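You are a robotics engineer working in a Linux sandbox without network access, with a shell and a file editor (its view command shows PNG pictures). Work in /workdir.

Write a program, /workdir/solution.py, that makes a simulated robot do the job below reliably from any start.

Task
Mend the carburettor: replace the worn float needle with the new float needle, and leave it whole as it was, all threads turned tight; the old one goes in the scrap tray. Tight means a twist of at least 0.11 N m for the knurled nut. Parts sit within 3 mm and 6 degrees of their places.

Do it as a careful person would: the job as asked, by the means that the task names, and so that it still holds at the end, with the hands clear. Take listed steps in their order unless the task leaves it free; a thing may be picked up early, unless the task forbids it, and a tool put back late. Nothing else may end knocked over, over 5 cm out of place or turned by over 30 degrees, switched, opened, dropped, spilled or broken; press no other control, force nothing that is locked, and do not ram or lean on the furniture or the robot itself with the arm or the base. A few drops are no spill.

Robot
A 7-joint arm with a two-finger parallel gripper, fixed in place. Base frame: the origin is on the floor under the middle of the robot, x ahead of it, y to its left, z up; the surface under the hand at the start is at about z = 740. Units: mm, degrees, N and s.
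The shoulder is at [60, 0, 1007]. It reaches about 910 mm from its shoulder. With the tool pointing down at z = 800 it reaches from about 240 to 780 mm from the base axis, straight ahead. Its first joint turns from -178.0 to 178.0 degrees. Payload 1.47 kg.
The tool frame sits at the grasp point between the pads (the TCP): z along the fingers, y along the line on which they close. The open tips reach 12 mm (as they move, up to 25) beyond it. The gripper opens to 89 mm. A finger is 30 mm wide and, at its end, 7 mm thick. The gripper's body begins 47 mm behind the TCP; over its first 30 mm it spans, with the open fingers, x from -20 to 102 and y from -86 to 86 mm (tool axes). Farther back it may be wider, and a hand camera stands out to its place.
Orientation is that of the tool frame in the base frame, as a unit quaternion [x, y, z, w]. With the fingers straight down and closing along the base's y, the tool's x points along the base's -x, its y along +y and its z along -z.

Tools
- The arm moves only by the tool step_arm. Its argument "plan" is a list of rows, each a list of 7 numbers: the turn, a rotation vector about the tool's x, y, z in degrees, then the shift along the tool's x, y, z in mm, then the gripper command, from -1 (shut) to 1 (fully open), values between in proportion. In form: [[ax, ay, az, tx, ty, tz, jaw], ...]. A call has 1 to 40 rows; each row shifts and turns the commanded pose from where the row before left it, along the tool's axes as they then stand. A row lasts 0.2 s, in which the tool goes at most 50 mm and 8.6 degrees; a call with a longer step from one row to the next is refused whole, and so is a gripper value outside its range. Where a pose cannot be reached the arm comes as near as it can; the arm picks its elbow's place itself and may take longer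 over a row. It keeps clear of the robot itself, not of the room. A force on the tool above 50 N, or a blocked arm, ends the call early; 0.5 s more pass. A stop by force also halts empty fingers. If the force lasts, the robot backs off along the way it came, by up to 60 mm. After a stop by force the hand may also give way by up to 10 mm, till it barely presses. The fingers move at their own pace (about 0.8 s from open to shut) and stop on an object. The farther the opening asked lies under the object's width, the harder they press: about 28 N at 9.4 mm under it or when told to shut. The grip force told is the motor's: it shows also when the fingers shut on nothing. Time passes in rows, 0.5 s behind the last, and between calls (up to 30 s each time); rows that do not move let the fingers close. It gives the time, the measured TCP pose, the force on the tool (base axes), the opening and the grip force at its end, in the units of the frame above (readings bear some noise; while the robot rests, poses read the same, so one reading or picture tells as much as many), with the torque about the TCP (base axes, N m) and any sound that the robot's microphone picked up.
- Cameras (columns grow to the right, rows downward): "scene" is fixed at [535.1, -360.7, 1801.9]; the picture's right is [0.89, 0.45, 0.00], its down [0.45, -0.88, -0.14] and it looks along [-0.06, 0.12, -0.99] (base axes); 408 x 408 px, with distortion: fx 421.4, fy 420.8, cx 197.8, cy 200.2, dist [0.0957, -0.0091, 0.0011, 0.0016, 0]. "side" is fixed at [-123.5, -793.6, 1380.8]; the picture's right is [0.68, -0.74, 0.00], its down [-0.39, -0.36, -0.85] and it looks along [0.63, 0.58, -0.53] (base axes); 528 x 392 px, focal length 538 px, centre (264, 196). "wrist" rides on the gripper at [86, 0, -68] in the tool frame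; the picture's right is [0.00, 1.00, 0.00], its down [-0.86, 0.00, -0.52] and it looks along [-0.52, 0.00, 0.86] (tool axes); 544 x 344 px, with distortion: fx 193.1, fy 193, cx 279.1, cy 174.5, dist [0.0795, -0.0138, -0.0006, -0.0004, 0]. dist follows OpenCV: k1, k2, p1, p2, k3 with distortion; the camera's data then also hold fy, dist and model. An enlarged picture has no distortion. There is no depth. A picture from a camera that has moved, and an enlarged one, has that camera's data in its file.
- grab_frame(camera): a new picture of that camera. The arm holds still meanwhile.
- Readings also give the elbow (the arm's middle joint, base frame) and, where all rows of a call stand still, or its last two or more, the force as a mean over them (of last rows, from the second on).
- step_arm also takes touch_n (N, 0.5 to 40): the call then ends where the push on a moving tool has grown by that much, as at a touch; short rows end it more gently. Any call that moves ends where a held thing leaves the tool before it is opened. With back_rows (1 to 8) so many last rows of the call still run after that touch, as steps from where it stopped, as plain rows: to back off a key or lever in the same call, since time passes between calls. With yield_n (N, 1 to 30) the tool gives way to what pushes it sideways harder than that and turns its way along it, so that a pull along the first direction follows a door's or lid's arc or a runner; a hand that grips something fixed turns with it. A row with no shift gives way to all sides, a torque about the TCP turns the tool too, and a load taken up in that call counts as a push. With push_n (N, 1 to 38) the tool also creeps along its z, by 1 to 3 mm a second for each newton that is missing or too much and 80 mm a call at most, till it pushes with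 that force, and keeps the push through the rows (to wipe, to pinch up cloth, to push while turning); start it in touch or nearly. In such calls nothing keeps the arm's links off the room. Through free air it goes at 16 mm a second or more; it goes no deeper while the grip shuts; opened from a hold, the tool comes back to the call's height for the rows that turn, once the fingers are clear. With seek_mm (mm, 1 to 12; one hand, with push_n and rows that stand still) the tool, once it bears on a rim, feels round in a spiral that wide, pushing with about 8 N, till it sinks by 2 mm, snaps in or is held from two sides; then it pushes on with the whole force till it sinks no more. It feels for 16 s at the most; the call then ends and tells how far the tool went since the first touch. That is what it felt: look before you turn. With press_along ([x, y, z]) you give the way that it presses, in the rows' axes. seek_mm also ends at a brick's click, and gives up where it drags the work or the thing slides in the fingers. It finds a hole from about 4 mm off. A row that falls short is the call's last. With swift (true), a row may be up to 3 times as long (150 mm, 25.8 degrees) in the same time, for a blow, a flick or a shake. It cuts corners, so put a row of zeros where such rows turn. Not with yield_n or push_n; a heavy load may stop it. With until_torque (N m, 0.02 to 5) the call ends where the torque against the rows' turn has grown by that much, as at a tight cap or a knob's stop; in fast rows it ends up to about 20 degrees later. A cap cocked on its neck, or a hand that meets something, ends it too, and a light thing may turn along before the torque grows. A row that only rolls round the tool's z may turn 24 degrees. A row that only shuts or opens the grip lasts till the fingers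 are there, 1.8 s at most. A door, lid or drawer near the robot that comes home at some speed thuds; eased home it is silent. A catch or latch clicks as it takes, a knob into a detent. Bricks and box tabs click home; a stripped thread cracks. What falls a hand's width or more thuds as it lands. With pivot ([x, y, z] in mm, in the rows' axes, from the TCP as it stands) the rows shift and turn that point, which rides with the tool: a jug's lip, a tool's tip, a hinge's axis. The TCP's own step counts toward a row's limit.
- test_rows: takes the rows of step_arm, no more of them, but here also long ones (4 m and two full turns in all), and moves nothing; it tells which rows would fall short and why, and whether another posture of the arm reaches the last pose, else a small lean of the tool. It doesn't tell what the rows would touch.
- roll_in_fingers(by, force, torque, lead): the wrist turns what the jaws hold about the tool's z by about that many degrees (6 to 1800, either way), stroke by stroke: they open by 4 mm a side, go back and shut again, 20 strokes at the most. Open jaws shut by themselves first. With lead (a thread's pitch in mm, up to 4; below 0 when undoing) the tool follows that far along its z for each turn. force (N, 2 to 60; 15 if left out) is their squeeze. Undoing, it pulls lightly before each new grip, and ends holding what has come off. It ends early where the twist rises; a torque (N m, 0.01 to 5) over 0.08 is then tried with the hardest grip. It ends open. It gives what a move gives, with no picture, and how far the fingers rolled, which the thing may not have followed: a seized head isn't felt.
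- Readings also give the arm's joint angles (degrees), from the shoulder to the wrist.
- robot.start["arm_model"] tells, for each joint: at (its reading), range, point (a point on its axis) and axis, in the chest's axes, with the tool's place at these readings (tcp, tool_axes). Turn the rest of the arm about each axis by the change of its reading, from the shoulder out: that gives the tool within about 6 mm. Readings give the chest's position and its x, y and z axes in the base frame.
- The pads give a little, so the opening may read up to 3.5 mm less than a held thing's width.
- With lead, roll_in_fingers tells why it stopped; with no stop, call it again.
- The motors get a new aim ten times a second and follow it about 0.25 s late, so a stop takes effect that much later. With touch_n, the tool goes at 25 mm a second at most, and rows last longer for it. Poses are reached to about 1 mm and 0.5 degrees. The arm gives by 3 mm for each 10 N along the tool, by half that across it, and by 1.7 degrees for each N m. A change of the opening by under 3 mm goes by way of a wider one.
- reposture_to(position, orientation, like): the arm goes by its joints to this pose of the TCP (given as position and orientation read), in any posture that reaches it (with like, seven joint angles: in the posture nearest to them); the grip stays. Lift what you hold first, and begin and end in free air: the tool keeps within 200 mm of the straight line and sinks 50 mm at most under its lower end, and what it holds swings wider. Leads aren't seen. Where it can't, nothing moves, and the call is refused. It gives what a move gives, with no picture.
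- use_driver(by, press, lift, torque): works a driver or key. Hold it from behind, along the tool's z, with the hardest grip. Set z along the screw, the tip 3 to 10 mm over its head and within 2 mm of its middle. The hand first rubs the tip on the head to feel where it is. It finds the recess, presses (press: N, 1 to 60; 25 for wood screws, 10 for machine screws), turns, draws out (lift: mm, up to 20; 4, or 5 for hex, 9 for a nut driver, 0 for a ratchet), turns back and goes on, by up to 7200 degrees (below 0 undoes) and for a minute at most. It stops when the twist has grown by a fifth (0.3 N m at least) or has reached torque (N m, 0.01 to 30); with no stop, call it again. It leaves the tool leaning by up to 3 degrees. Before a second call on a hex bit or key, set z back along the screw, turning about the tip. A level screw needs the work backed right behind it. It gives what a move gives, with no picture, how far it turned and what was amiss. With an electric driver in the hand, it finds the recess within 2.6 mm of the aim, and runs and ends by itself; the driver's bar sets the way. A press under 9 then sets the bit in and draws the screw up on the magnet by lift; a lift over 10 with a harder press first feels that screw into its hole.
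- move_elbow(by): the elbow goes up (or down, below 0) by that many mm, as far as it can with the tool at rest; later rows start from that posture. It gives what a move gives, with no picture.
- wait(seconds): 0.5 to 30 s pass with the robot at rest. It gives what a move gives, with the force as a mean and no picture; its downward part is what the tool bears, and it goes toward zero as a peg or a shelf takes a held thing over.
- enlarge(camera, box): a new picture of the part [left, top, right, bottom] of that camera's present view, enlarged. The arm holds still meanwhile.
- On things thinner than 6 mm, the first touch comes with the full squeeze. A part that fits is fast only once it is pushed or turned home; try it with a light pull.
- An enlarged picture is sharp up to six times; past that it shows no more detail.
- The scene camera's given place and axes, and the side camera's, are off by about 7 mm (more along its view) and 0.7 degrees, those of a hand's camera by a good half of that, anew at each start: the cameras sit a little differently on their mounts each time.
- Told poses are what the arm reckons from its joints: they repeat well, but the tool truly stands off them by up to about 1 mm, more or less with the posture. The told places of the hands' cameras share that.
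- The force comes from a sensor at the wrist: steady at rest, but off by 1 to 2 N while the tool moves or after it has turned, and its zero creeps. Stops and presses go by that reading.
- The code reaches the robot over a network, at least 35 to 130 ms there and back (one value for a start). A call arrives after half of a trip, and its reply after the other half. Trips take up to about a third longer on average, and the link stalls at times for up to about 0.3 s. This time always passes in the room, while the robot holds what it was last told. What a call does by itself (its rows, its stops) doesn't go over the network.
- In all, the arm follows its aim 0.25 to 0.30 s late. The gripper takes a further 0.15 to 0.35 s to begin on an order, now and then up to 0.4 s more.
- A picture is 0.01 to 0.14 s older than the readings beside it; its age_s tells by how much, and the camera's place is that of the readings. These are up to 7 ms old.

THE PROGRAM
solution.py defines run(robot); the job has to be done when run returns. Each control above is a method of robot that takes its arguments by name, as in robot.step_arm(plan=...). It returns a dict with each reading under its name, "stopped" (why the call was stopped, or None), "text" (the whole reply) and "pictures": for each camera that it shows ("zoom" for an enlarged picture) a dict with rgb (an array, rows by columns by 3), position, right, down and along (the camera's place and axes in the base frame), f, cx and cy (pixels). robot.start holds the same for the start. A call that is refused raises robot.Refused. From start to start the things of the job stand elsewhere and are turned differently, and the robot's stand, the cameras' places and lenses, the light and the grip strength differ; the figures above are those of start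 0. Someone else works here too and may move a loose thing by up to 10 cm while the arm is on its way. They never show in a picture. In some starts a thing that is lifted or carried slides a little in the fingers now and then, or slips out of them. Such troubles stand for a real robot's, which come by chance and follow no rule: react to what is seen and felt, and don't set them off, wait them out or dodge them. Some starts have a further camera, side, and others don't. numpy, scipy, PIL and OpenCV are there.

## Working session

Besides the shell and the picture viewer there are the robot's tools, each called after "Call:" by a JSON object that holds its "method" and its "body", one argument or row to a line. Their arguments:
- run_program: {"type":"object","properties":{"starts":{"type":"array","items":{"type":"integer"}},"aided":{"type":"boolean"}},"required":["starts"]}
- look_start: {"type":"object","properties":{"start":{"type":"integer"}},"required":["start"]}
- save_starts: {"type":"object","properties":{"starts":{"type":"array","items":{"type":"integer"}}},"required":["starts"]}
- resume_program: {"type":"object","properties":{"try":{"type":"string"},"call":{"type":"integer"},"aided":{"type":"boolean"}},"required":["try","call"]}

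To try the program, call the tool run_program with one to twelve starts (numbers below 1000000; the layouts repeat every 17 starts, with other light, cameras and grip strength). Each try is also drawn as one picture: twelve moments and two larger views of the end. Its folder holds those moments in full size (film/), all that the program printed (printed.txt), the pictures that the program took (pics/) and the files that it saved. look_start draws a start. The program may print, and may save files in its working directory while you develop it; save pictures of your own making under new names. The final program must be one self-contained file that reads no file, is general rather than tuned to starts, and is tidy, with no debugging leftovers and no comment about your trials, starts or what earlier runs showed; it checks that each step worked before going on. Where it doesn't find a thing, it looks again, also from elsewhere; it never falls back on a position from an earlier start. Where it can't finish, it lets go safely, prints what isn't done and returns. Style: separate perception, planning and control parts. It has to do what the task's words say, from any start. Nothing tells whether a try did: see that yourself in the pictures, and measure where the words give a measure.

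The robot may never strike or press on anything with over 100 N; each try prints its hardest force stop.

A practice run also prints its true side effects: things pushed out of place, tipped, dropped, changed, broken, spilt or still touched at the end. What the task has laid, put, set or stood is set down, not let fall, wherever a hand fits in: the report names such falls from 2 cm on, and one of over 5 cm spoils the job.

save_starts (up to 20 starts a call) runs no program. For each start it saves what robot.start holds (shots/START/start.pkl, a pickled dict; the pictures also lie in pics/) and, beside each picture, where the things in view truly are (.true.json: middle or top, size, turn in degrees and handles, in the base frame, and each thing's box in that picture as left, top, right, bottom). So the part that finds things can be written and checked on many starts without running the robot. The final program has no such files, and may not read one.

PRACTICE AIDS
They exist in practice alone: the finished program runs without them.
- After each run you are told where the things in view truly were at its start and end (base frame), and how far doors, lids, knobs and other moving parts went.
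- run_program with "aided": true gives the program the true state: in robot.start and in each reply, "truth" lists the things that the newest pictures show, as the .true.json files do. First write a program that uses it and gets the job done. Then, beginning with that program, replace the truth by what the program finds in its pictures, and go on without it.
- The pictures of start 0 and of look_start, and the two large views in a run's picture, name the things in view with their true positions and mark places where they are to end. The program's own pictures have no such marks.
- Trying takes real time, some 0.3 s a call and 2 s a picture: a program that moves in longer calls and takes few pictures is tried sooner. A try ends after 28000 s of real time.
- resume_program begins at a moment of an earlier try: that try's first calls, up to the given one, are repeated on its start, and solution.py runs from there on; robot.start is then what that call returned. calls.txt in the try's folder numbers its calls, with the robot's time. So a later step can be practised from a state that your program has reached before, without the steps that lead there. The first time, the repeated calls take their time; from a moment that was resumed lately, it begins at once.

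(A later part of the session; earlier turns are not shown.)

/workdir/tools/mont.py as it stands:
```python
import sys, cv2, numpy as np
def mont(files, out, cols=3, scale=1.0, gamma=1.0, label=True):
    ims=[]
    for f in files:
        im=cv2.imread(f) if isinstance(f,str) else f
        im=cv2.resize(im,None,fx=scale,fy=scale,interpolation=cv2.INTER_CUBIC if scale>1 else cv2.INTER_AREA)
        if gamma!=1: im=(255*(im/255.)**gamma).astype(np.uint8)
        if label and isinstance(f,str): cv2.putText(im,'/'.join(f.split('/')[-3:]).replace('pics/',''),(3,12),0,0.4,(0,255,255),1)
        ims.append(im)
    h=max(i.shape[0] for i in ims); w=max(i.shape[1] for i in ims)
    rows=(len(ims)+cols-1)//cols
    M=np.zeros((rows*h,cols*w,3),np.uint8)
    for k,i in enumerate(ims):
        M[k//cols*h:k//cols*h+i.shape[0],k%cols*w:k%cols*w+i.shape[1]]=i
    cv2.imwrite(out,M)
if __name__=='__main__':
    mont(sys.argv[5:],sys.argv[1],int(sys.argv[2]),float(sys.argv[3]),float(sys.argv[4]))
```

View /tmp/a.png

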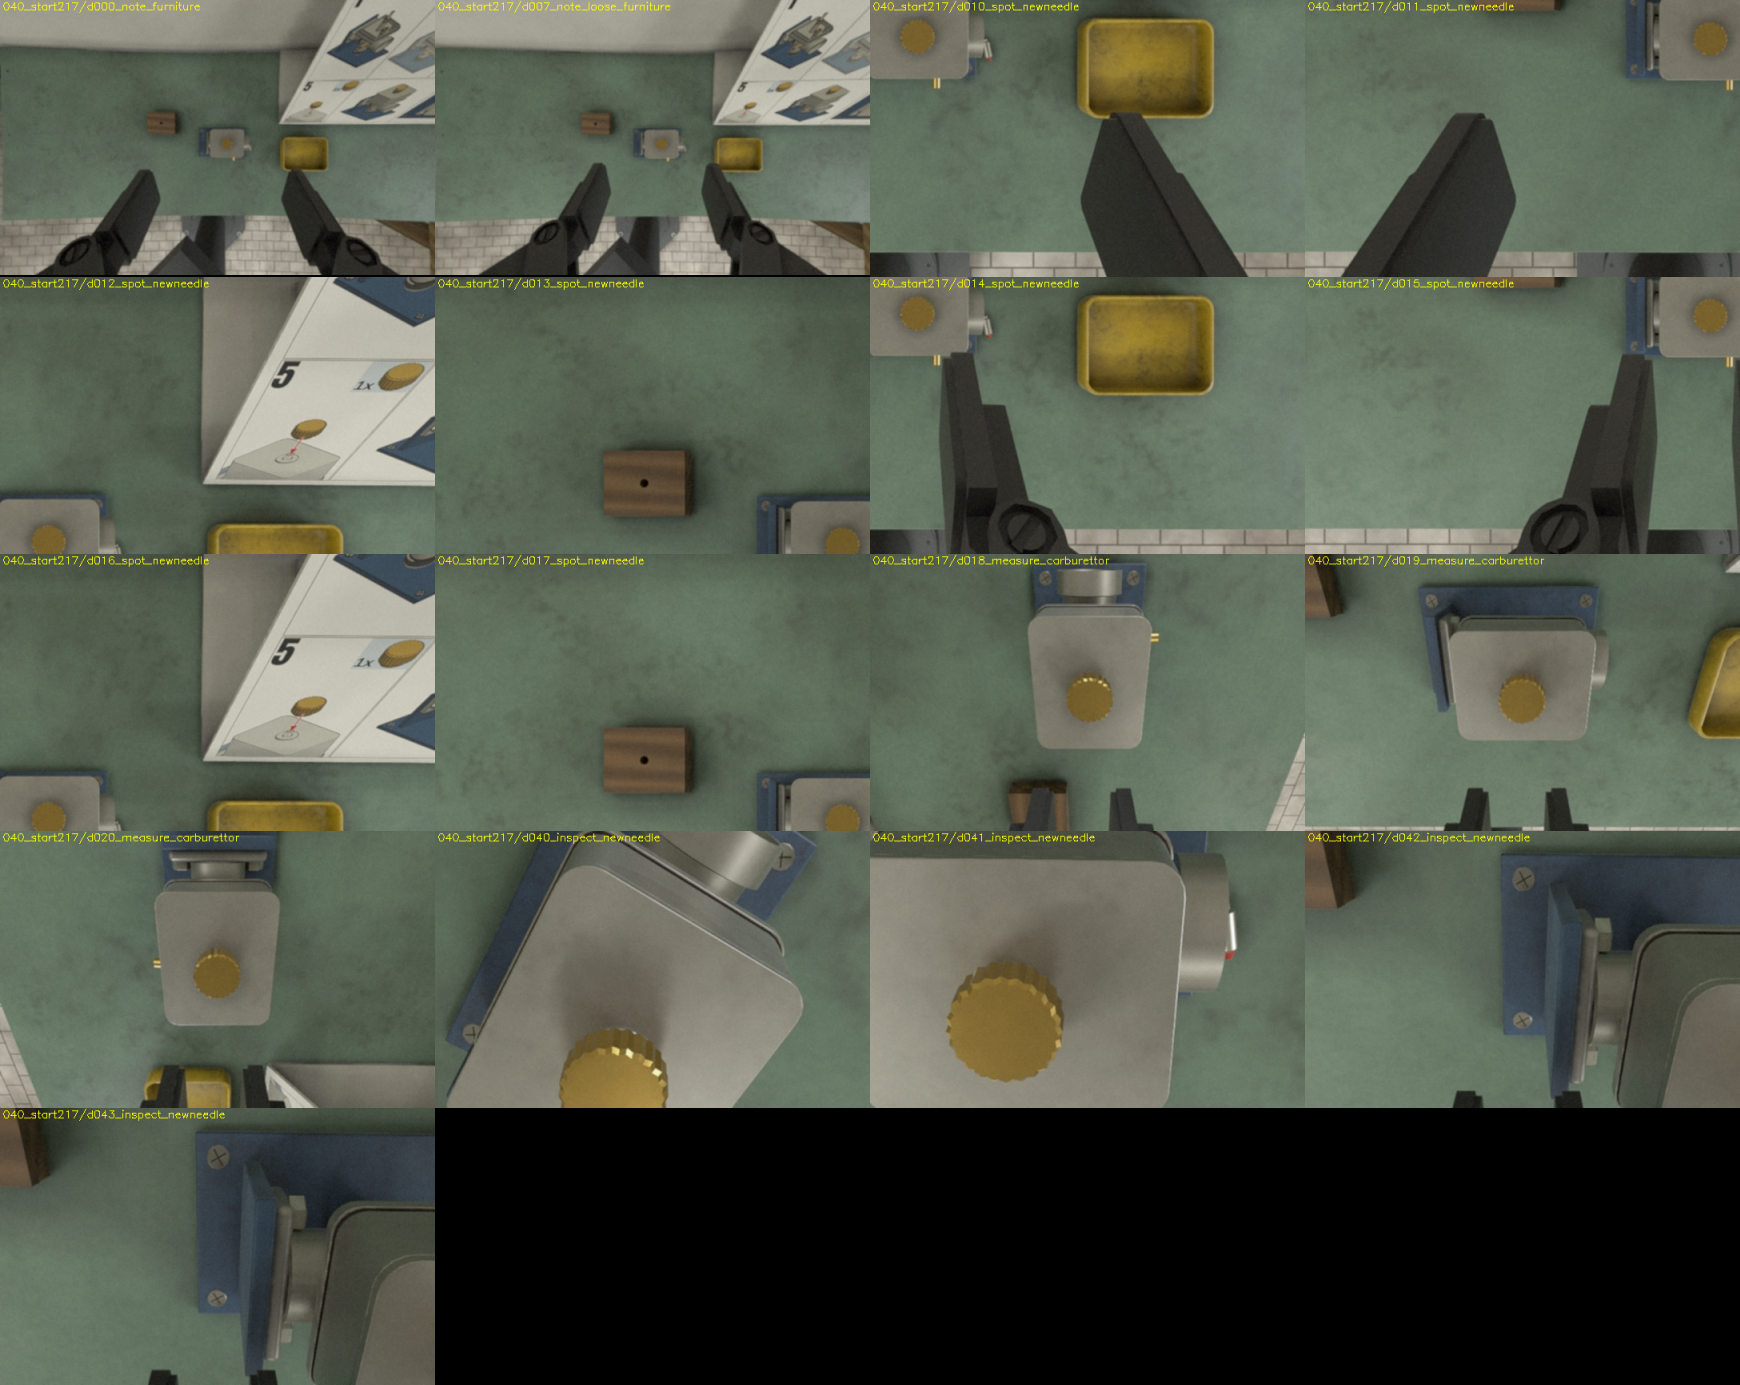

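```bash
cd /workdir; sed -n '/^class Room/,$p' src/40_planning.py; cat src/42_routes.py; ls tools
```

```text
class Room:
    """What stands on and round the bench, and where that leaves room for the hand."""

    def __init__(self, kinematics):
        self.kinematics = kinematics
        self.poses, self.obstacles = {}, {}
        self.bumps = []
        self.floor = BENCH
        self.bench, self.half_width = UPRIGHT, np.inf

    def put(self, thing, pose, margin=1.0):
        self.poses[thing] = pose
        self.obstacles[thing] = [Obstacle(carry(pose, corners), margin) for corners in thing.bulk]

    def remove(self, thing):
        self.poses.pop(thing, None)
        self.obstacles.pop(thing, None)

    def home(self, thing):
        return self.poses[CARB] @ thing.home

    def at_home(self, thing, pose, within=8.0):
        return np.linalg.norm(carry(pose, thing.middle) - carry(self.home(thing), thing.middle)) < within

    def seated(self, thing, pose):
        """The part's exact place on the carburettor, if a pose that was seen is close to it; else that pose."""
        seats = (seat for seat in thing.twins(self.home(thing), 360) if self.at_home(thing, pose, 2.5)
                 and (angle_between(seat, pose) < 4.5 if thing.period else is_upright(pose)))
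        return next(seats, pose)

    def is_fitted(self, thing):
        """Whether the part was last seen sitting properly on the carburettor."""
        return thing in self.poses and self.at_home(thing, self.poses[thing], 1e-6)

    def ledges(self, thing):
        """The tops of other things on which a part can lie."""
        return [Ground(pose[2, 3] + other.ledge[0], other.ledge[1], pose, partial(is_over, other, pose))
                for other, pose in self.poses.items()
                if other.ledge and other is not thing and is_upright(pose) and thing.radius < 1.5 * other.radius]

    def ground(self, thing, pose):
        """What a part at rest lies on."""
        middle, bottom = carry(pose, thing.middle), carry(pose, thing.corners)[:, 2].min()
        bench = Ground(self.floor, "bench", self.bench, partial(self.on_bench, inset=thing.radius / 3))
        ledges = [ledge for ledge in self.ledges(thing) if ledge.bears(middle) and bottom > ledge.height - 3]
        return max(ledges, key=lambda ledge: ledge.height, default=bench)

    def solids(self, ignore):
        return [solid for thing, solids in self.obstacles.items() if thing not in ignore for solid in solids]

    def distances(self, points, ignore=()):
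        flat, nearest = np.reshape(points, (-1, 3)), 500.0
        for solid in self.solids(ignore):
            nearest = np.minimum(nearest, solid.heights(flat).max(0))
        return np.broadcast_to(nearest, len(flat)).reshape(np.shape(points)[:-1])

    def gap_to(self, thing, points):
        return self.distances(points, [other for other in self.poses if other is not thing])

    def in_sight(self, eye, points, ignore=()):
        flat = np.reshape(points, (-1, 3))
        hidden = np.zeros(len(flat), bool)
        for solid in self.solids(ignore):
            hidden |= solid.hides(eye, flat)
        return ~hidden.reshape(np.shape(points)[:-1])

    def on_bench(self, points, inset):
        """Whether the points lie over the stretch of the bench where the work is."""
        return (np.abs(carry(inverse(self.bench), points)[..., :2]) < (480, self.half_width - inset)).all(-1)

    def over_bench(self, pose, opening):
        return underside(pose, opening) > self.floor - TOUCHING

    def clearance(self, pose, opening, ignore=(), caution=1.0):
        """The least room left round the hand, beyond `caution` times the room that it is to keep."""
        if not self.over_bench(pose, opening):
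            return -np.inf
        cloud, margins = hand_cloud(round(opening))
        return float((self.distances(carry(pose, cloud), ignore) - caution * margins).min())

    def is_barred(self, pose):
        """Whether the hand has more than once met something unseen on its way to this pose."""
        return sum(distance(pose, bump) < 6 and angle_between(pose, bump) < 15 for bump in self.bumps) > 1

    def allows(self, pose, opening, ignore=(), caution=1.0):
        return self.clearance(pose, opening, ignore, caution) >= 0 and self.kinematics.posture(pose) is not None


# ---- Ways for the hand -------------------------------------------------------------------------------

def at_height(pose, z):
    return shift(z=z - pose[2, 3]) @ pose


def glide(kinematics, start, goal, stride=14.0, swing=6.0):
    """Poses from start to goal; the hand turns the way that keeps the wrist off its ends."""
    (yaw0, tilt0), (yaw1, tilt1) = hand_angles(start), hand_angles(goal)
    change, ends = wrap(yaw1 - yaw0), [kinematics.posture(pose, 0.0) for pose in (start, goal)]
    if ends[0] is not None and ends[1] is not None:
        expected = wrap(ends[1][0] - ends[0][0]) - (ends[1][6] - ends[0][6])
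        change += 360 * round((expected - change) / 360)
    count = int(np.ceil(max(distance(start, goal) / stride, np.hypot(change, tilt1 - tilt0) / swing, 1)))
    return [hand_pose(place_of(start) + s * (place_of(goal) - place_of(start)),
                      yaw0 + s * change, tilt0 + s * (tilt1 - tilt0)) for s in np.linspace(0, 1, count + 1)]


def ramps(kinematics, start, goal, z):
    """Ways at a height that slant from their lower end, which keep a load low for longer; the flattest first."""
    level = glide(kinematics, at_height(start, z), at_height(goal, z))
    for count in (len(level) * eighths // 8 for eighths in (6, 5, 4, 3, 2)):
        yield [start, level[count], level[-1]] if start[2, 3] < goal[2, 3] else [level[0], level[-1 - count], goal]


def route(room, start, goal, opening, load=None):
    """The lowest clear way up, across and down, as its corners; `load` has points in the tool frame."""
    def clear(pose):
        return room.clearance(pose, opening) >= least and (
            load is None or room.distances(carry(pose, load)).min() > 6 and carry(pose, load)[:, 2].min() > room.floor)

    def passable(poses):
        return (all(clear(pose) for pose in poses[::-5] + poses)
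                and all(room.kinematics.posture(pose, 3.0) is not None for pose in poses[3::3]))

    pivots = [SHOULDER + share * (place_of(end) - SHOULDER) for share in (1.0, 0.75) for end in (start, goal)]
    pivots.append(carry(room.bench, (0, -room.half_width / 2, 0)))
    lowest = max(start[2, 3], goal[2, 3])
    tightest = np.clip(min(room.clearance(end, opening) for end in (start, goal)), -8, 5) - 1.5
    heights = np.arange(lowest, max(lowest + 1, BENCH + 380), 12.0)
    for least, z in chain(product((10, max(tightest, -1.5)), heights), product([tightest], heights[::-1])):
        first, last = at_height(start, z), at_height(goal, z)
        detours = ([first, *(hand_pose((*pivot[:2], z), hand_angles(end)[0]) for end in (start, goal)), last]
                   for pivot in pivots)
        ways = chain(() if load is None else ramps(room.kinematics, start, goal, z), [[first, last]], detours)
        for corners in ways if clear(first) and clear(last) else ():
            if passable([pose for pair in zip(corners, corners[1:]) for pose in glide(room.kinematics, *pair)]):
                return [start, *corners, goal]
    return None


def vantages(room, mount, points, reach, yaw, opening, ignore=()):
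    """Hand poses from which the camera sees the points from `reach` away or more, nearest to `yaw` first."""
    sight = (-np.sin(np.radians(20)), 0, np.cos(np.radians(20)))
    for tilt, farther in ((0, 0), (0, 55), (15, 55), (0, 130), (-15, 55), (20, 130)):
        for swing in sorted(range(-150, 181, 30), key=abs):
            hand = hand_pose((0, 0, 0), yaw + swing, tilt)
            eye = points.mean(0) - (reach + farther) * carry(hand, sight)
            hand = shift(*eye - place_of(hand @ mount)) @ hand
            if room.in_sight(eye, points, ignore).all() and room.allows(hand, opening, caution=2.5):
                yield hand


def overlooks(room, mount, point, yaw):
    """Hand poses that hold the camera high over a point, looking down."""
    for swing, (aside, tilt) in product((0, 90, -90, 180), ((0, 31), (-50, 38), (70, 20))):
        hand = hand_pose((0, 0, 0), yaw + swing, tilt)
        eye = carry(upright((*point[:2], BENCH), yaw + swing), (aside, 0, 430))
        hand = shift(*eye - place_of(hand @ mount)) @ hand
        if room.allows(hand, FULL_OPENING, caution=2.5):
            yield hand


def turning_range(room, pose, opening, ignore):
    """The widest range of yaws, half a turn at most, through which the hand can roll at this place."""
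    azimuth = bearing(place_of(pose) - SHOULDER)
    yaws = azimuth + np.arange(-145.0, 146.0, 5.0)
    for caution, needed in ((3.0, 150), (2.0, 90), (1.0, 30)):
        free = [room.allows(hand_pose(place_of(pose), yaw), opening, ignore, caution) for yaw in yaws]
        for steps in range(36, needed // 5 - 1, -1):
            firsts = [first for first in range(len(yaws) - steps) if all(free[first:first + steps + 1])]
            if firsts:
                return yaws[firsts[len(firsts) // 2]], yaws[firsts[len(firsts) // 2] + steps]
    raise Trouble("there is no room to turn the nut")


ba.py
berths.py
carries.py
dev.sh
devlib.py
drop.py
drops.py
ed.py
exp.sh
hook.py
hook2.py
lst.py
mc.py
mc2.py
mk.sh
mont.py
orth.py
pk.py
plane.py
plate.py
rep.py
rooms.py
slips.py
t1.py
t10.py
t11.py
t12.py
t13.py
t14.py
t15.py
t16.py
t17.py
t18.py
t19.py
t2.py
t20.py
t21.py
t22.py
t23.py
t24.py
t25.py
t26.py
t27.py
t28.py
t29.py
t3.py
t4.py
t5.py
t6.py
t7.py
t8.py
t9.py
t_kin.py
tumble.py
```

```bash
cd /workdir; cat tools/drop.py tools/drops.py | head -90; cat tools/rooms.py; grep -l askew runs/0[23]*/said.txt | head -40; grep -h askew runs/0[23]*/said.txt | cut -c1-120 | head -50
```

```text
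# ---- dev experiment: the fingers open now and then during a carry, to practise the recovery
import random as _rnd
_R=[None]; _DROPS={}
_ODDS={'nut':0.4,'new needle':0.45,'worn needle':0.15,'chamber':0.45,'float':0.4}; _MOST={'nut':3,'new needle':2,'worn needle':1,'chamber':1,'float':1}
_fw=Arm.follow
def _follow(s,poses,stride=40.0,swing=8.0,**stops):
    h=JOB[0].handler
    if _R[0] is None: _R[0]=_rnd.Random(int(1e4*s.robot.start['chest axes'][0][1]+s.robot.start['pictures']['wrist']['rgb'].sum()))
    if not h.thing or _sys._getframe(2).f_code.co_name!='try_travel' or _DROPS.get(h.thing.name,0)>=_MOST[h.thing.name] or _R[0].random()>_ODDS[h.thing.name] or len(poses)<6 or abs(hand_angles(poses[-1])[1])>30:
        return _fw(s,poses,stride,swing,**stops)
    _DROPS[h.thing.name]=_DROPS.get(h.thing.name,0)+1
    k=_R[0].randrange(0,min(len(poses),36)-3); path=[s.aim,*poses[:k+4]]; wide=2*(h.grip.width+5)/FULL_OPENING-1
    rows=[[*Rotation.from_matrix(st[:3,:3]).as_rotvec(degrees=True).tolist(),*st[:3,3].tolist(),s.jaw if i<k else wide] for i,st in enumerate(inverse(a)@b for a,b in zip(path,path[1:]))]
    s.read(s.robot.step_arm(plan=rows)); s.aim=s.pose; s.jaw=wide
    say('DROP %s from %s near %s'%(h.thing.name,rel(path[0])[:-12],rel(path[k+2])[:-12]))
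    s.set_opening(max(h.grip.width-12,0))
    return 'dropped on purpose'
Arm.follow=_follow
import sys,glob,re
for d in sorted(glob.glob(f'/workdir/runs/{sys.argv[1]}_start*')):
    L=open(d+'/said.txt').read().splitlines(); out=[]
    for i,l in enumerate(L):
        m=re.search(r'^\[(\d+).*DROP (.*?) from (\[.*?\]) .*near (\[.*?\])',l)
        if m:
            nxt=[k for k in L[i:] if re.search(r'(recognise|confirm|askew) '+m.group(2)+r' 0\.(4[5-9]|[5-9])',k)]
            r=lambda s:str([round(float(x)) for x in s.strip('[]').split()]).replace(' ','')
            q=re.search(r'\] .*?(\[.*?\]) y\S+ up(\S+)',nxt[0]) if nxt else None
            out.append('%s:%s %s->%s'%(m.group(1),m.group(2)[:4],r(m.group(4)),r(q.group(1))+'u'+q.group(2)[:-1] if q else 'LOST'))
    print(d.split('start')[1],' | '.join(out))
from pk import *
import time
ALL={t.name:t for t in (NUT,CHAMBER,FLOAT,NEW_NEEDLE,WORN_NEEDLE,CARB,FOOT,BLOCK,TRAY,LEAFLET,WALL)}
def room_of(f):
    v=load(f); s=int(f.split('_start')[1].split('/')[0])
    st=pickle.load(open(f'/workdir/shots/{s%17}/start.pkl','rb'))
    r=Room(Kinematics(st)); r.floor=v.floor
    for n,p in v.poses.items():
        if n in ALL: r.put(ALL[n],p,{'wall':4,'leaflet':6,'scrap tray':3,'needle block':3}.get(n,1))
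    r.half_width=218; r.bench=v.poses['wall']@shift(y=-218)
    return r,v
def rel(r,p):
    q=inverse(r.poses[CARB])@p; return '%s y%.0f up%.2f'%(q[:3,3].round(0),yaw_of(q),q[2,2])
runs/024_start9/said.txt
runs/031_start135/said.txt
runs/032_start144/said.txt
[153 t284] askew chamber 0.58 [ 3.1 -8.3 71.9] y-91 up0.99 err [-114.9  -10.8   71.9] d039
[266 t514] askew float 0.35 [ 0.5  2.2 73.9] y90 up1.00  d077
[270 t524] askew float 0.38 [ 0.8  2.5 74. ] y90 up1.00  d079
[286 t567] askew float 0.20 [ 153.3 -100.8   36.9] y45 up1.00  d087
[173 t320] askew float 0.31 [-0.2  2.4 75.4] y90 up1.00  d042
[177 t328] askew float 0.35 [-0.   2.5 75.1] y91 up1.00  d044
[190 t356] askew float 0.21 [-245.2  -64.6   38.3] y128 up1.00  d050
```

```bash
cd /workdir; sed -n '1,/^class Room/p' src/40_planning.py; grep -n "CHAMBER_SHAPE" -A8 src/22_shapes.py | head -40; grep -n "def against" -A10 src/*.py
```

```text
# ======================================================================================================
# Planning
# ======================================================================================================

TOUCHING = 0.8      # how far a planned pose may reach into a surface that is found by touch


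class Kinematics:
    """The arm's postures with the elbow up."""

    def __init__(self, start):
        model = start["arm_model"]
        chest = rigid(np.array(start["chest axes"]).T, start["chest position"])
        self.readings = np.array(model["at"])
        self.limits = np.array(model["range"])
        self.points = carry(chest, model["point"])
        self.axes = np.array(model["axis"]) @ chest[:3, :3].T
        self.axes /= np.linalg.norm(self.axes, axis=1, keepdims=True)
        self.tool = rigid(Rotation.from_quat(start["orientation"]).as_matrix(), start["position"])

    def forward(self, joints):
        """The tool's pose, and a point on each joint's axis and its direction."""
        turns = Rotation.from_rotvec(self.axes * (joints - self.readings)[:, None], degrees=True).as_matrix()
        rotation, offset, points, axes = np.eye(3), np.zeros(3), [], []
        for point, axis, step in zip(self.points, self.axes, turns):
            points.append(rotation @ point + offset)
            axes.append(rotation @ axis)
            rotation = rotation @ step
            offset = points[-1] - rotation @ point
        return rigid(rotation, offset) @ self.tool, np.array(points), np.array(axes)

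    def posture(self, pose, margin=15.0):
        """Joint angles that reach the pose with a margin to their ends, or None."""
        azimuth = bearing(carry(pose, (0, 0, -200)) - SHOULDER)
        joints = np.array([azimuth, 10, 0, 90, 0, 80, wrap(azimuth - hand_angles(pose)[0])])
        free = [0, 1, 3, 4, 5, 6]
        for _ in range(30):
            tool, points, axes = self.forward(joints)
            twist = Rotation.from_matrix(pose[:3, :3] @ tool[:3, :3].T).as_rotvec()
            error = np.r_[pose[:3, 3] - tool[:3, 3], 200 * twist]
            if np.linalg.norm(error) < 1:
                joints[6] = wrap(joints[6])
                room = np.minimum(joints - self.limits[:, 0], self.limits[:, 1] - joints)
                usable = min(room.min(), joints[3] - 12, joints[5] - 2) > margin
                return joints if usable else None
            jacobian = np.c_[np.cross(axes, tool[:3, 3] - points), 200 * axes][free].T
            step = np.linalg.solve(jacobian.T @ jacobian + 100 * np.eye(6), jacobian.T @ error)
            joints[free] += np.degrees(step) * min(1.0, 0.4 / np.abs(step).max())
        return None


@lru_cache(maxsize=None)
def hand_cloud(opening):
    """Points on the hand (tool frame), and the room that each is to keep round itself."""
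    half, tip = opening / 2, tip_reach(opening)
    knuckle = (54 + 0.8 * half, -38 - 0.62 * half)
    link = np.vstack([np.linspace((half + 19, tip - 46), knuckle, 7), np.linspace(knuckle, (50, -110), 7),
                      [np.subtract(knuckle, (0, 12))]])
    finger = [(rounded((-16, 16), (tip - 16, tip), (half, half + 7), 2.7)[:, [0, 2, 1]], 0.0),
              (skin(box((-14, 14), (half, half + 7), (tip - 12, tip)), 4), 0.0),
              (skin(box((-16, 16), (half, half + 7), (tip - 45, tip - 8)), 7), 0.6),
              (skin(box((-8, 8), (half + 7, half + 14), (tip - 45, tip - 10)), 7), 0.6),
              (skin(box((-15, 15), (half, half + 19), (-55, tip - 43)), 11), 2.0),
              (np.array([(x, y, z) for x in (-8, 8) for y, z in link]), 2.0)]
    pieces = [(points * (1, side, 1), margin) for points, margin in finger for side in (-1, 1)]
    pieces += [(skin(box((-23, 30), (-52, 52), (-140, -50)), 14), 4.0),
               (skin(box((-57, -25), (-17, 17), (-125, -80)), 12), 4.0),
               (skin(box((77, 107), (-17, 17), (-105, -63)), 12), 4.0),
               (skin(box((30, 90), (-10, 10), (-160, -95)), 20), 4.0),
               (skin(box((-40, 40), (-40, 40), (-290, -140)), 27), 10.0)]
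    return (np.vstack([points for points, _ in pieces]),
            np.concatenate([np.full(len(points), margin) for points, margin in pieces]))


def underside(pose, opening):
    """The height of the hand's lowest point."""
    cloud, margins = hand_cloud(round(opening))
    return float((cloud @ pose[2, :3] + pose[2, 3] - margins).min())


class Obstacle:
    """A convex solid, grown by a margin for what is unsure about its place; finger tips may touch its top."""

    def __init__(self, corners, margin):
        faces = np.unique(ConvexHull(corners).equations.round(4), axis=0)
        self.normals = faces[:, :3]
        self.offsets = faces[:, 3:] - np.where(faces[:, 2:3] > 0.99, -TOUCHING, margin)

    def heights(self, points):
        return self.normals @ np.atleast_2d(points).T + self.offsets

    def hides(self, eye, points):
        """Whether the line from the eye to each point passes through the solid."""
        near, far = self.heights(eye), self.heights(points)
        crossing = near / np.where(near == far, 1e-9, near - far)
        enter = np.where(near > 0, np.where(far > 0, 2.0, crossing), 0.0).max(0)
        leave = np.where((near <= 0) & (far > 0), crossing, 1.0).min(0)
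        return enter < leave


def is_over(thing, pose, points, inset=0.0):
    """Whether the points lie over the upright thing."""
    offsets = carry(inverse(pose), points) - thing.middle
    return (np.abs(offsets) < np.ptp(thing.corners, axis=0) / 2 - inset)[..., :2].all(-1)


Ground = namedtuple("Ground", "height material pose bears")     # `bears` tells which points lie over it


class Room:
55:CHAMBER_SHAPE = [Solid(rounded((-35, 35), (-29, 29), (0, 33.1), 7), ANY, "grey"), *CHAMBER_TOP,
56-                 mark(lathed((7.5, 35)), ANY), mark(rounded((-33, 33), (-27, 27), (0,), 5.5), DARK, -1)]
57-FLOAT_SHAPE = mirrored([Solid(pebble((-24.7, 9), (8.1, 22.5), (0.2, 23.8), 4.3), WARM, "cream"),
58-                        Solid(box((6.4, 26.3), (8.1, 10), (20.6, 22.7)), WARM, "brass"),
59-                        Solid(box((24.3, 26.3), (8.1, 10), (8.3, 22.7)), WARM)]) + [
60-    Solid(box((10.9, 21.3), (-9, 9), (21.1, 22.1)), WARM, "brass"),
61-    Solid(lathed((1.2, -16), (1.2, 16), at=(25.3, 8.3), count=12)[:, [0, 2, 1]], LIGHT)]
62-NEW_NEEDLE_SHAPE = needle_shape(RED, "grey", "red") + [mark(lathed((3.5, 16.8)), LIGHT), mark(lathed((2, 20.1)), ANY)]
63-WORN_NEEDLE_SHAPE = needle_shape(RED, "brown", "brown")
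src/22_shapes.py:25:def against(ground, solids):
src/22_shapes.py-26-    """The solids as they show before a ground: where a colour gives no cue there, any edge has to do."""
src/22_shapes.py-27-    def stands_out(solid):
src/22_shapes.py-28-        return ground == "bench" or solid.material == "red" or ground == "grey" and solid.cue == WARM
src/22_shapes.py-29-
src/22_shapes.py-30-    return [solid if solid.cue is None or stands_out(solid) else
src/22_shapes.py-31-            solid._replace(cue=ANY, material=None if solid.material == ground else solid.material) for solid in solids]
src/22_shapes.py-32-
src/22_shapes.py-33-
src/22_shapes.py-34-def finger_shape(opening, cue=None):
src/22_shapes.py-35-    half, tip = opening / 2, tip_reach(opening)
```

```bash
cd /workdir; grep -n -B6 -A8 askew runs/031_start135/said.txt | head -40 | cut -c1-170;  grep -n -B6 -A8 askew runs/032_start144/said.txt | head -30 | cut -c1-170; python3 tools/pk.py /tmp/a.png 3 1 runs/031_start135/d07[78]* runs/032_start144/d04[23]* runs/024_start9/d039* runs/024_start9/d040*
```

```text
47-[248 t486] RAISE in try_travel Mishap('the arm stopped: dropped on purpose')
48-[250 t488] recover done
49-[254 t495] recognise float 0.18 [ 46.1 -69.5  21.9] y72 up0.00  true tilt None next 0.18/0 d068
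50-[258 t501] note_loose_furniture scrap tray [  8.7 108.7  -0.6] y99 needle block [-168.3   48.8   -0.6] y180
51-[262 t501] spot float 0.28 [-150.6  -84.3   25.9] y-45 up0.00 | 0.25 [-49.2  52.8  21.9] y-45 up0.00 | 0.22 [75.5 61.4 21.9] y-135 up0.00
52-[266 t514] confirm float 0.15 [ 1.8  0.1 72.6] y-0 up1.00  d077
53:[266 t514] askew float 0.35 [ 0.5  2.2 73.9] y90 up1.00  d077
54:[270 t524] askew float 0.38 [ 0.8  2.5 74. ] y90 up1.00  d079
55-[274 t533] recognise float 0.37 [-24.3  29.9  29.9] y8 up0.00  true tilt None next 0.35/0 d081
56-[278 t545] recognise float 0.20 [-34.4  77.3  21.9] y-1 up0.00  true tilt None next 0.20/0 d083
57-[282 t556] recognise float 0.24 [-149.9  -72.3   19.4] y4 up1.00  true tilt None next - d085
58:[286 t567] askew float 0.20 [ 153.3 -100.8   36.9] y45 up1.00  d087
59-[290 t575] note_loose_furniture scrap tray [  7.8 108.3  -0.6] y99 needle block [-168.9   48.3   -0.6] y-180
60-[294 t575] spot float 0.33 [-148.   -94.2   23.4] y-45 up-1.00 | 0.22 [74.5 59.4 21.9] y-135 up0.00 | 0.22 [-58.8 151.6  21.9] y45 up0.00
61-[298 t588] recognise float 0.25 [-127.9  -86.9   23.4] y-108 up-1.00  true tilt None next 0.23/1 d096
62-[302 t596] note_loose_furniture scrap tray [ 11.2 106.1  -0.6] y99 needle block [-166.6   49.    -0.6] y180
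63-[306 t596] spot float 0.42 [ 79.6 -69.1  21.9] y-15 up0.00 | 0.34 [-110.  -106.7   -0.6] y165 up1.00 | 0.25 [84.8 74.4 21.9] y-105 up0.00
64-[310 t608] recognise float 0.59 [ 71.3 -98.7  -0.4] y-19 up1.00  true tilt None next 0.37/-1 d105
65-[315 t621] take float yaw -19 tilt 0 op 44.9
66-[317 t625] slide_in_hand float 0.57 shift [0.3 0.  8.2]  d107
21-[153 t284] recover done
22-[157 t290] recognise float 0.25 [-167.8  -27.    24.4] y-14 up-1.00  true tilt None next 0.22/1 d031
23-[161 t298] note_loose_furniture scrap tray [-15.5 102.6   0.4] y76 needle block [-170.8   49.7    0.4] y-180
24-[165 t298] spot float 0.36 [-136.   -33.5   24.4] y165 up-1.00 | 0.26 [-169.4 -114.6   22.9] y-105 up0.00 | 0.25 [-88.8  59.   22.9] y-45 up0.00
25-[169 t309] recognise float 0.24 [-128.8  -24.9   24.5] y-165 up-1.00  true tilt None next 0.24/0 d040
26-[173 t320] confirm float 0.12 [ 1.9 -0.2 72.3] y-1 up1.00  d042
27:[173 t320] askew float 0.31 [-0.2  2.4 75.4] y90 up1.00  d042
28:[177 t328] askew float 0.35 [-0.   2.5 75.1] y91 up1.00  d044
29-[182 t340] recognise float 0.00   true tilt None next - d046
30-[186 t348] recognise float 0.24 [-156.8   15.8   42.9] y-92 up0.00  true tilt None next 0.22/0 d048
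31:[190 t356] askew float 0.21 [-245.2  -64.6   38.3] y128 up1.00  d050
32-[194 t364] note_loose_furniture scrap tray [-13.9 102.7   0.4] y76 needle block [-171.4   50.2    0.4] y-180
33-[198 t364] spot float 0.36 [-151.6 -123.9   25.1] y-45 up0.00 | 0.35 [-149.5  -14.5   24.4] y-105 up-1.00 | 0.23 [-10.3 -49.   22.9] y75 up0.00
34-[202 t375] recognise float 0.52 [-158.  -129.2   25.1] y-53 up0.00  true tilt None next 0.25/-1 d059
35-[206 t384] note_loose_furniture scrap tray [-13.7 103.    0.4] y77 needle block [-171.3   49.1    0.4] y-180
36-[210 t395] confirm worn needle 0.83 [16.1 -0.2 71.7] y0 up1.00  d064
37-[216 t406] take worn needle yaw -0 tilt 0 op 6.8
38-[219 t419] lower worn needle [-13.7 103.    4.4] y77 up1.00 yaw 77 tilt 0 short 0.3
39-[225 t426] note_loose_furniture scrap tray [-13.8 103.1   0.4] y76 needle block [-171.2   49.4    0.4] y-180
```

View /tmp/a.png

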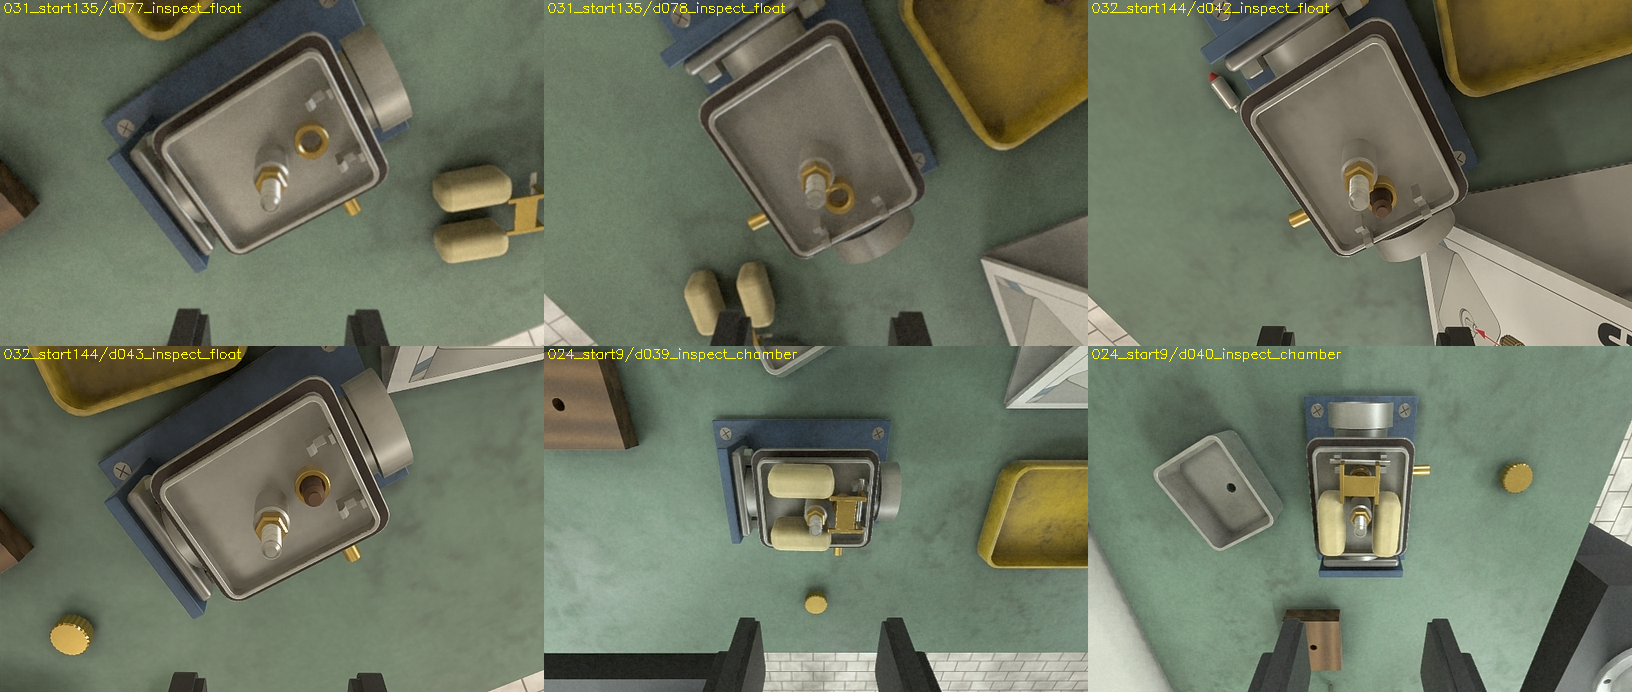

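```bash
cd /workdir; cp -r src /tmp/src_ctx9a; cat tools/ed.py; cat src/30_perception.py | sed -n 1,114p
```

```text
import os
def _p(path): return '/workdir/'+path if os.path.exists('/workdir/'+path) else '/workdir/src/%s.py'%path
def sub(path, old, new):
    path=_p(path)
    s=open(path).read(); assert s.count(old)==1,(path,old,s.count(old)); open(path,'w').write(s.replace(old,new))
def cut(path, start, end, new):
    path=_p(path)
    s=open(path).read(); a=s.index(start); b=s.index(end,a) if end else len(s); open(path,'w').write(s[:a]+new+s[b:])
# ======================================================================================================
# Perception
# ======================================================================================================

class View:
    """One picture, with the pose of the camera that took it."""

    def __init__(self, picture, pose=None):
        axes = np.column_stack([picture["right"], picture["down"], picture["along"]])
        self.pose = rigid(axes, picture["position"]) if pose is None else pose
        self.rgb = np.asarray(picture["rgb"])
        self.size = np.array(self.rgb.shape[1::-1])
        self.focal = np.array([picture["f"], picture.get("fy", picture["f"])])
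        self.centre = np.array([picture["cx"], picture["cy"]]) - 0.5
        self.dist = np.array(picture.get("dist", np.zeros(5)), float)
        self.hand, self.opening = None, None

    def project(self, points):
        local = (np.asarray(points, float) - self.pose[:3, 3]) @ self.pose[:3, :3]
        depth = np.maximum(local[..., 2], 1e-3)
        x, y = np.clip(local[..., 0] / depth, -2, 2), np.clip(local[..., 1] / depth, -1.5, 1.5)
        k1, k2, p1, p2, _ = self.dist
        r2 = x * x + y * y
        radial = 1 + k1 * r2 + k2 * r2 * r2
        return self.centre + self.focal * np.stack([x * radial + 2 * p1 * x * y + p2 * (r2 + 2 * x * x),
                                                    y * radial + 2 * p2 * x * y + p1 * (r2 + 2 * y * y)], -1)

    def shows(self, pixels, border=0):
        return ((pixels >= border) & (pixels <= self.size - 1 - border)).all(-1)

    def lookup(self, image, pixels):
        """The image's values at these pixels."""
        at = np.clip(np.rint(pixels).astype(int), 0, self.size - 1)
        return image[at[..., 1], at[..., 0]]

    def mask(self, outlines, grow=0):
        """The pixels inside the convex hulls of these sets of pixels."""
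        image = np.zeros(self.size[::-1], np.uint8)
        for pixels in outlines:
            cv2.fillConvexPoly(image, cv2.convexHull(np.rint(8 * pixels).astype(np.int32)), 1, shift=3)
        return cv2.dilate(image, np.ones((2 * grow + 1,) * 2, np.uint8)) > 0

    @cached_property
    def logs(self):
        """Logarithms of the colours: light and shade add the same to all three."""
        return np.log(cv2.GaussianBlur(self.rgb.astype(np.float32), (0, 0), 0.7) + 6)

    @cached_property
    def materials(self):
        """For each pixel, how much its tint looks like each material's; the bench gives the colour cast."""
        tints = self.logs[..., ::2] - self.logs[..., 1:2]
        sample, cast = tints[::4, ::4].reshape(-1, 2), np.array(BENCH_TINT)
        for radius in (0.12, 0.09, 0.07, 0.05):
            near = sample[np.linalg.norm(sample - cast, axis=1) < radius]
            cast = (near.sum(0) + 0.02 * len(sample) * cast) / (len(near) + 0.02 * len(sample))
        gaps = np.linalg.norm(tints[:, :, None] - cast - np.array(list(TINTS.values())), axis=3)
        weights = np.exp(-gaps / 0.03) + 1e-30
        return (weights / weights.sum(2, keepdims=True)).astype(np.float32)

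    @cached_property
    def hidden(self):
        """The pixels that the hand's own fingers cover."""
        if self.hand is None:
            return self.mask([])
        outlines = [self.project(carry(self.hand, solid.corners)) for solid in finger_shape(self.opening)]
        return self.mask(outlines, 3)

    def pixels_per_mm(self, point):
        return self.focal[0] / max((point - self.pose[:3, 3]) @ self.pose[:3, 2], 1.0)


class Eyes:
    """Takes pictures, and knows how the hand camera truly sits on the hand."""

    def __init__(self, robot, arm):
        self.robot, self.arm = robot, arm
        self.first = robot.start["pictures"]
        self.mount = inverse(arm.pose) @ View(self.first["wrist"]).pose

    def view_of(self, camera, picture):
        if camera != "wrist":
            return View(picture)
        view = View(picture, self.arm.pose @ self.mount)
        view.hand, view.opening = self.arm.pose, self.arm.opening
        return view

    def picture(self, camera="wrist"):
        return self.view_of(camera, self.robot.grab_frame(camera=camera)["pictures"][camera])

    def close_up(self, point, radius, camera="wrist"):
        """An enlarged picture of what lies within `radius` of the point."""
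        whole = self.view_of(camera, self.first[camera])
        corners = whole.project(point + radius * np.vstack([whole.pose[:3, :2].T, -whole.pose[:3, :2].T]))
        half = whole.size * np.clip(((corners.max(0) - corners.min(0)) / whole.size).max(), 1 / 6, 1) / 2
        centre = np.clip(whole.project(point), half, whole.size - half)
        window = [int(round(edge)) for edge in (*(centre - half), *(centre + half))]
        return self.view_of(camera, self.robot.enlarge(camera=camera, box=window)["pictures"]["zoom"])

    def calibrate(self):
        """Finds the hand camera's true place on the hand from its pictures of the fingers."""
        sights = []
        for opening in (8, 40, 70):
            self.arm.set_opening(opening)
            view = self.close_up(carry(self.arm.pose, (5, 0, 12)), max(22, 0.36 * opening + 12))
            view.hand = None
            sights.append((view, moved(inverse(self.mount), finger_shape(self.arm.opening, DARK))))
        camera = sights[0][0].pose
        fit = fit_outline(sights, camera, (12, 12, 16, 0, 0, 0), camera[:3, :3])
        fit = fit_outline(sights, fit.pose, (1, 1, 1, 0.1, 0.1, 0.1), camera[:3, :3])
        if fit.support < 0.4:
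            raise Mishap("the fingers do not show clearly")
        self.mount = self.mount @ inverse(fit.pose) @ camera
```

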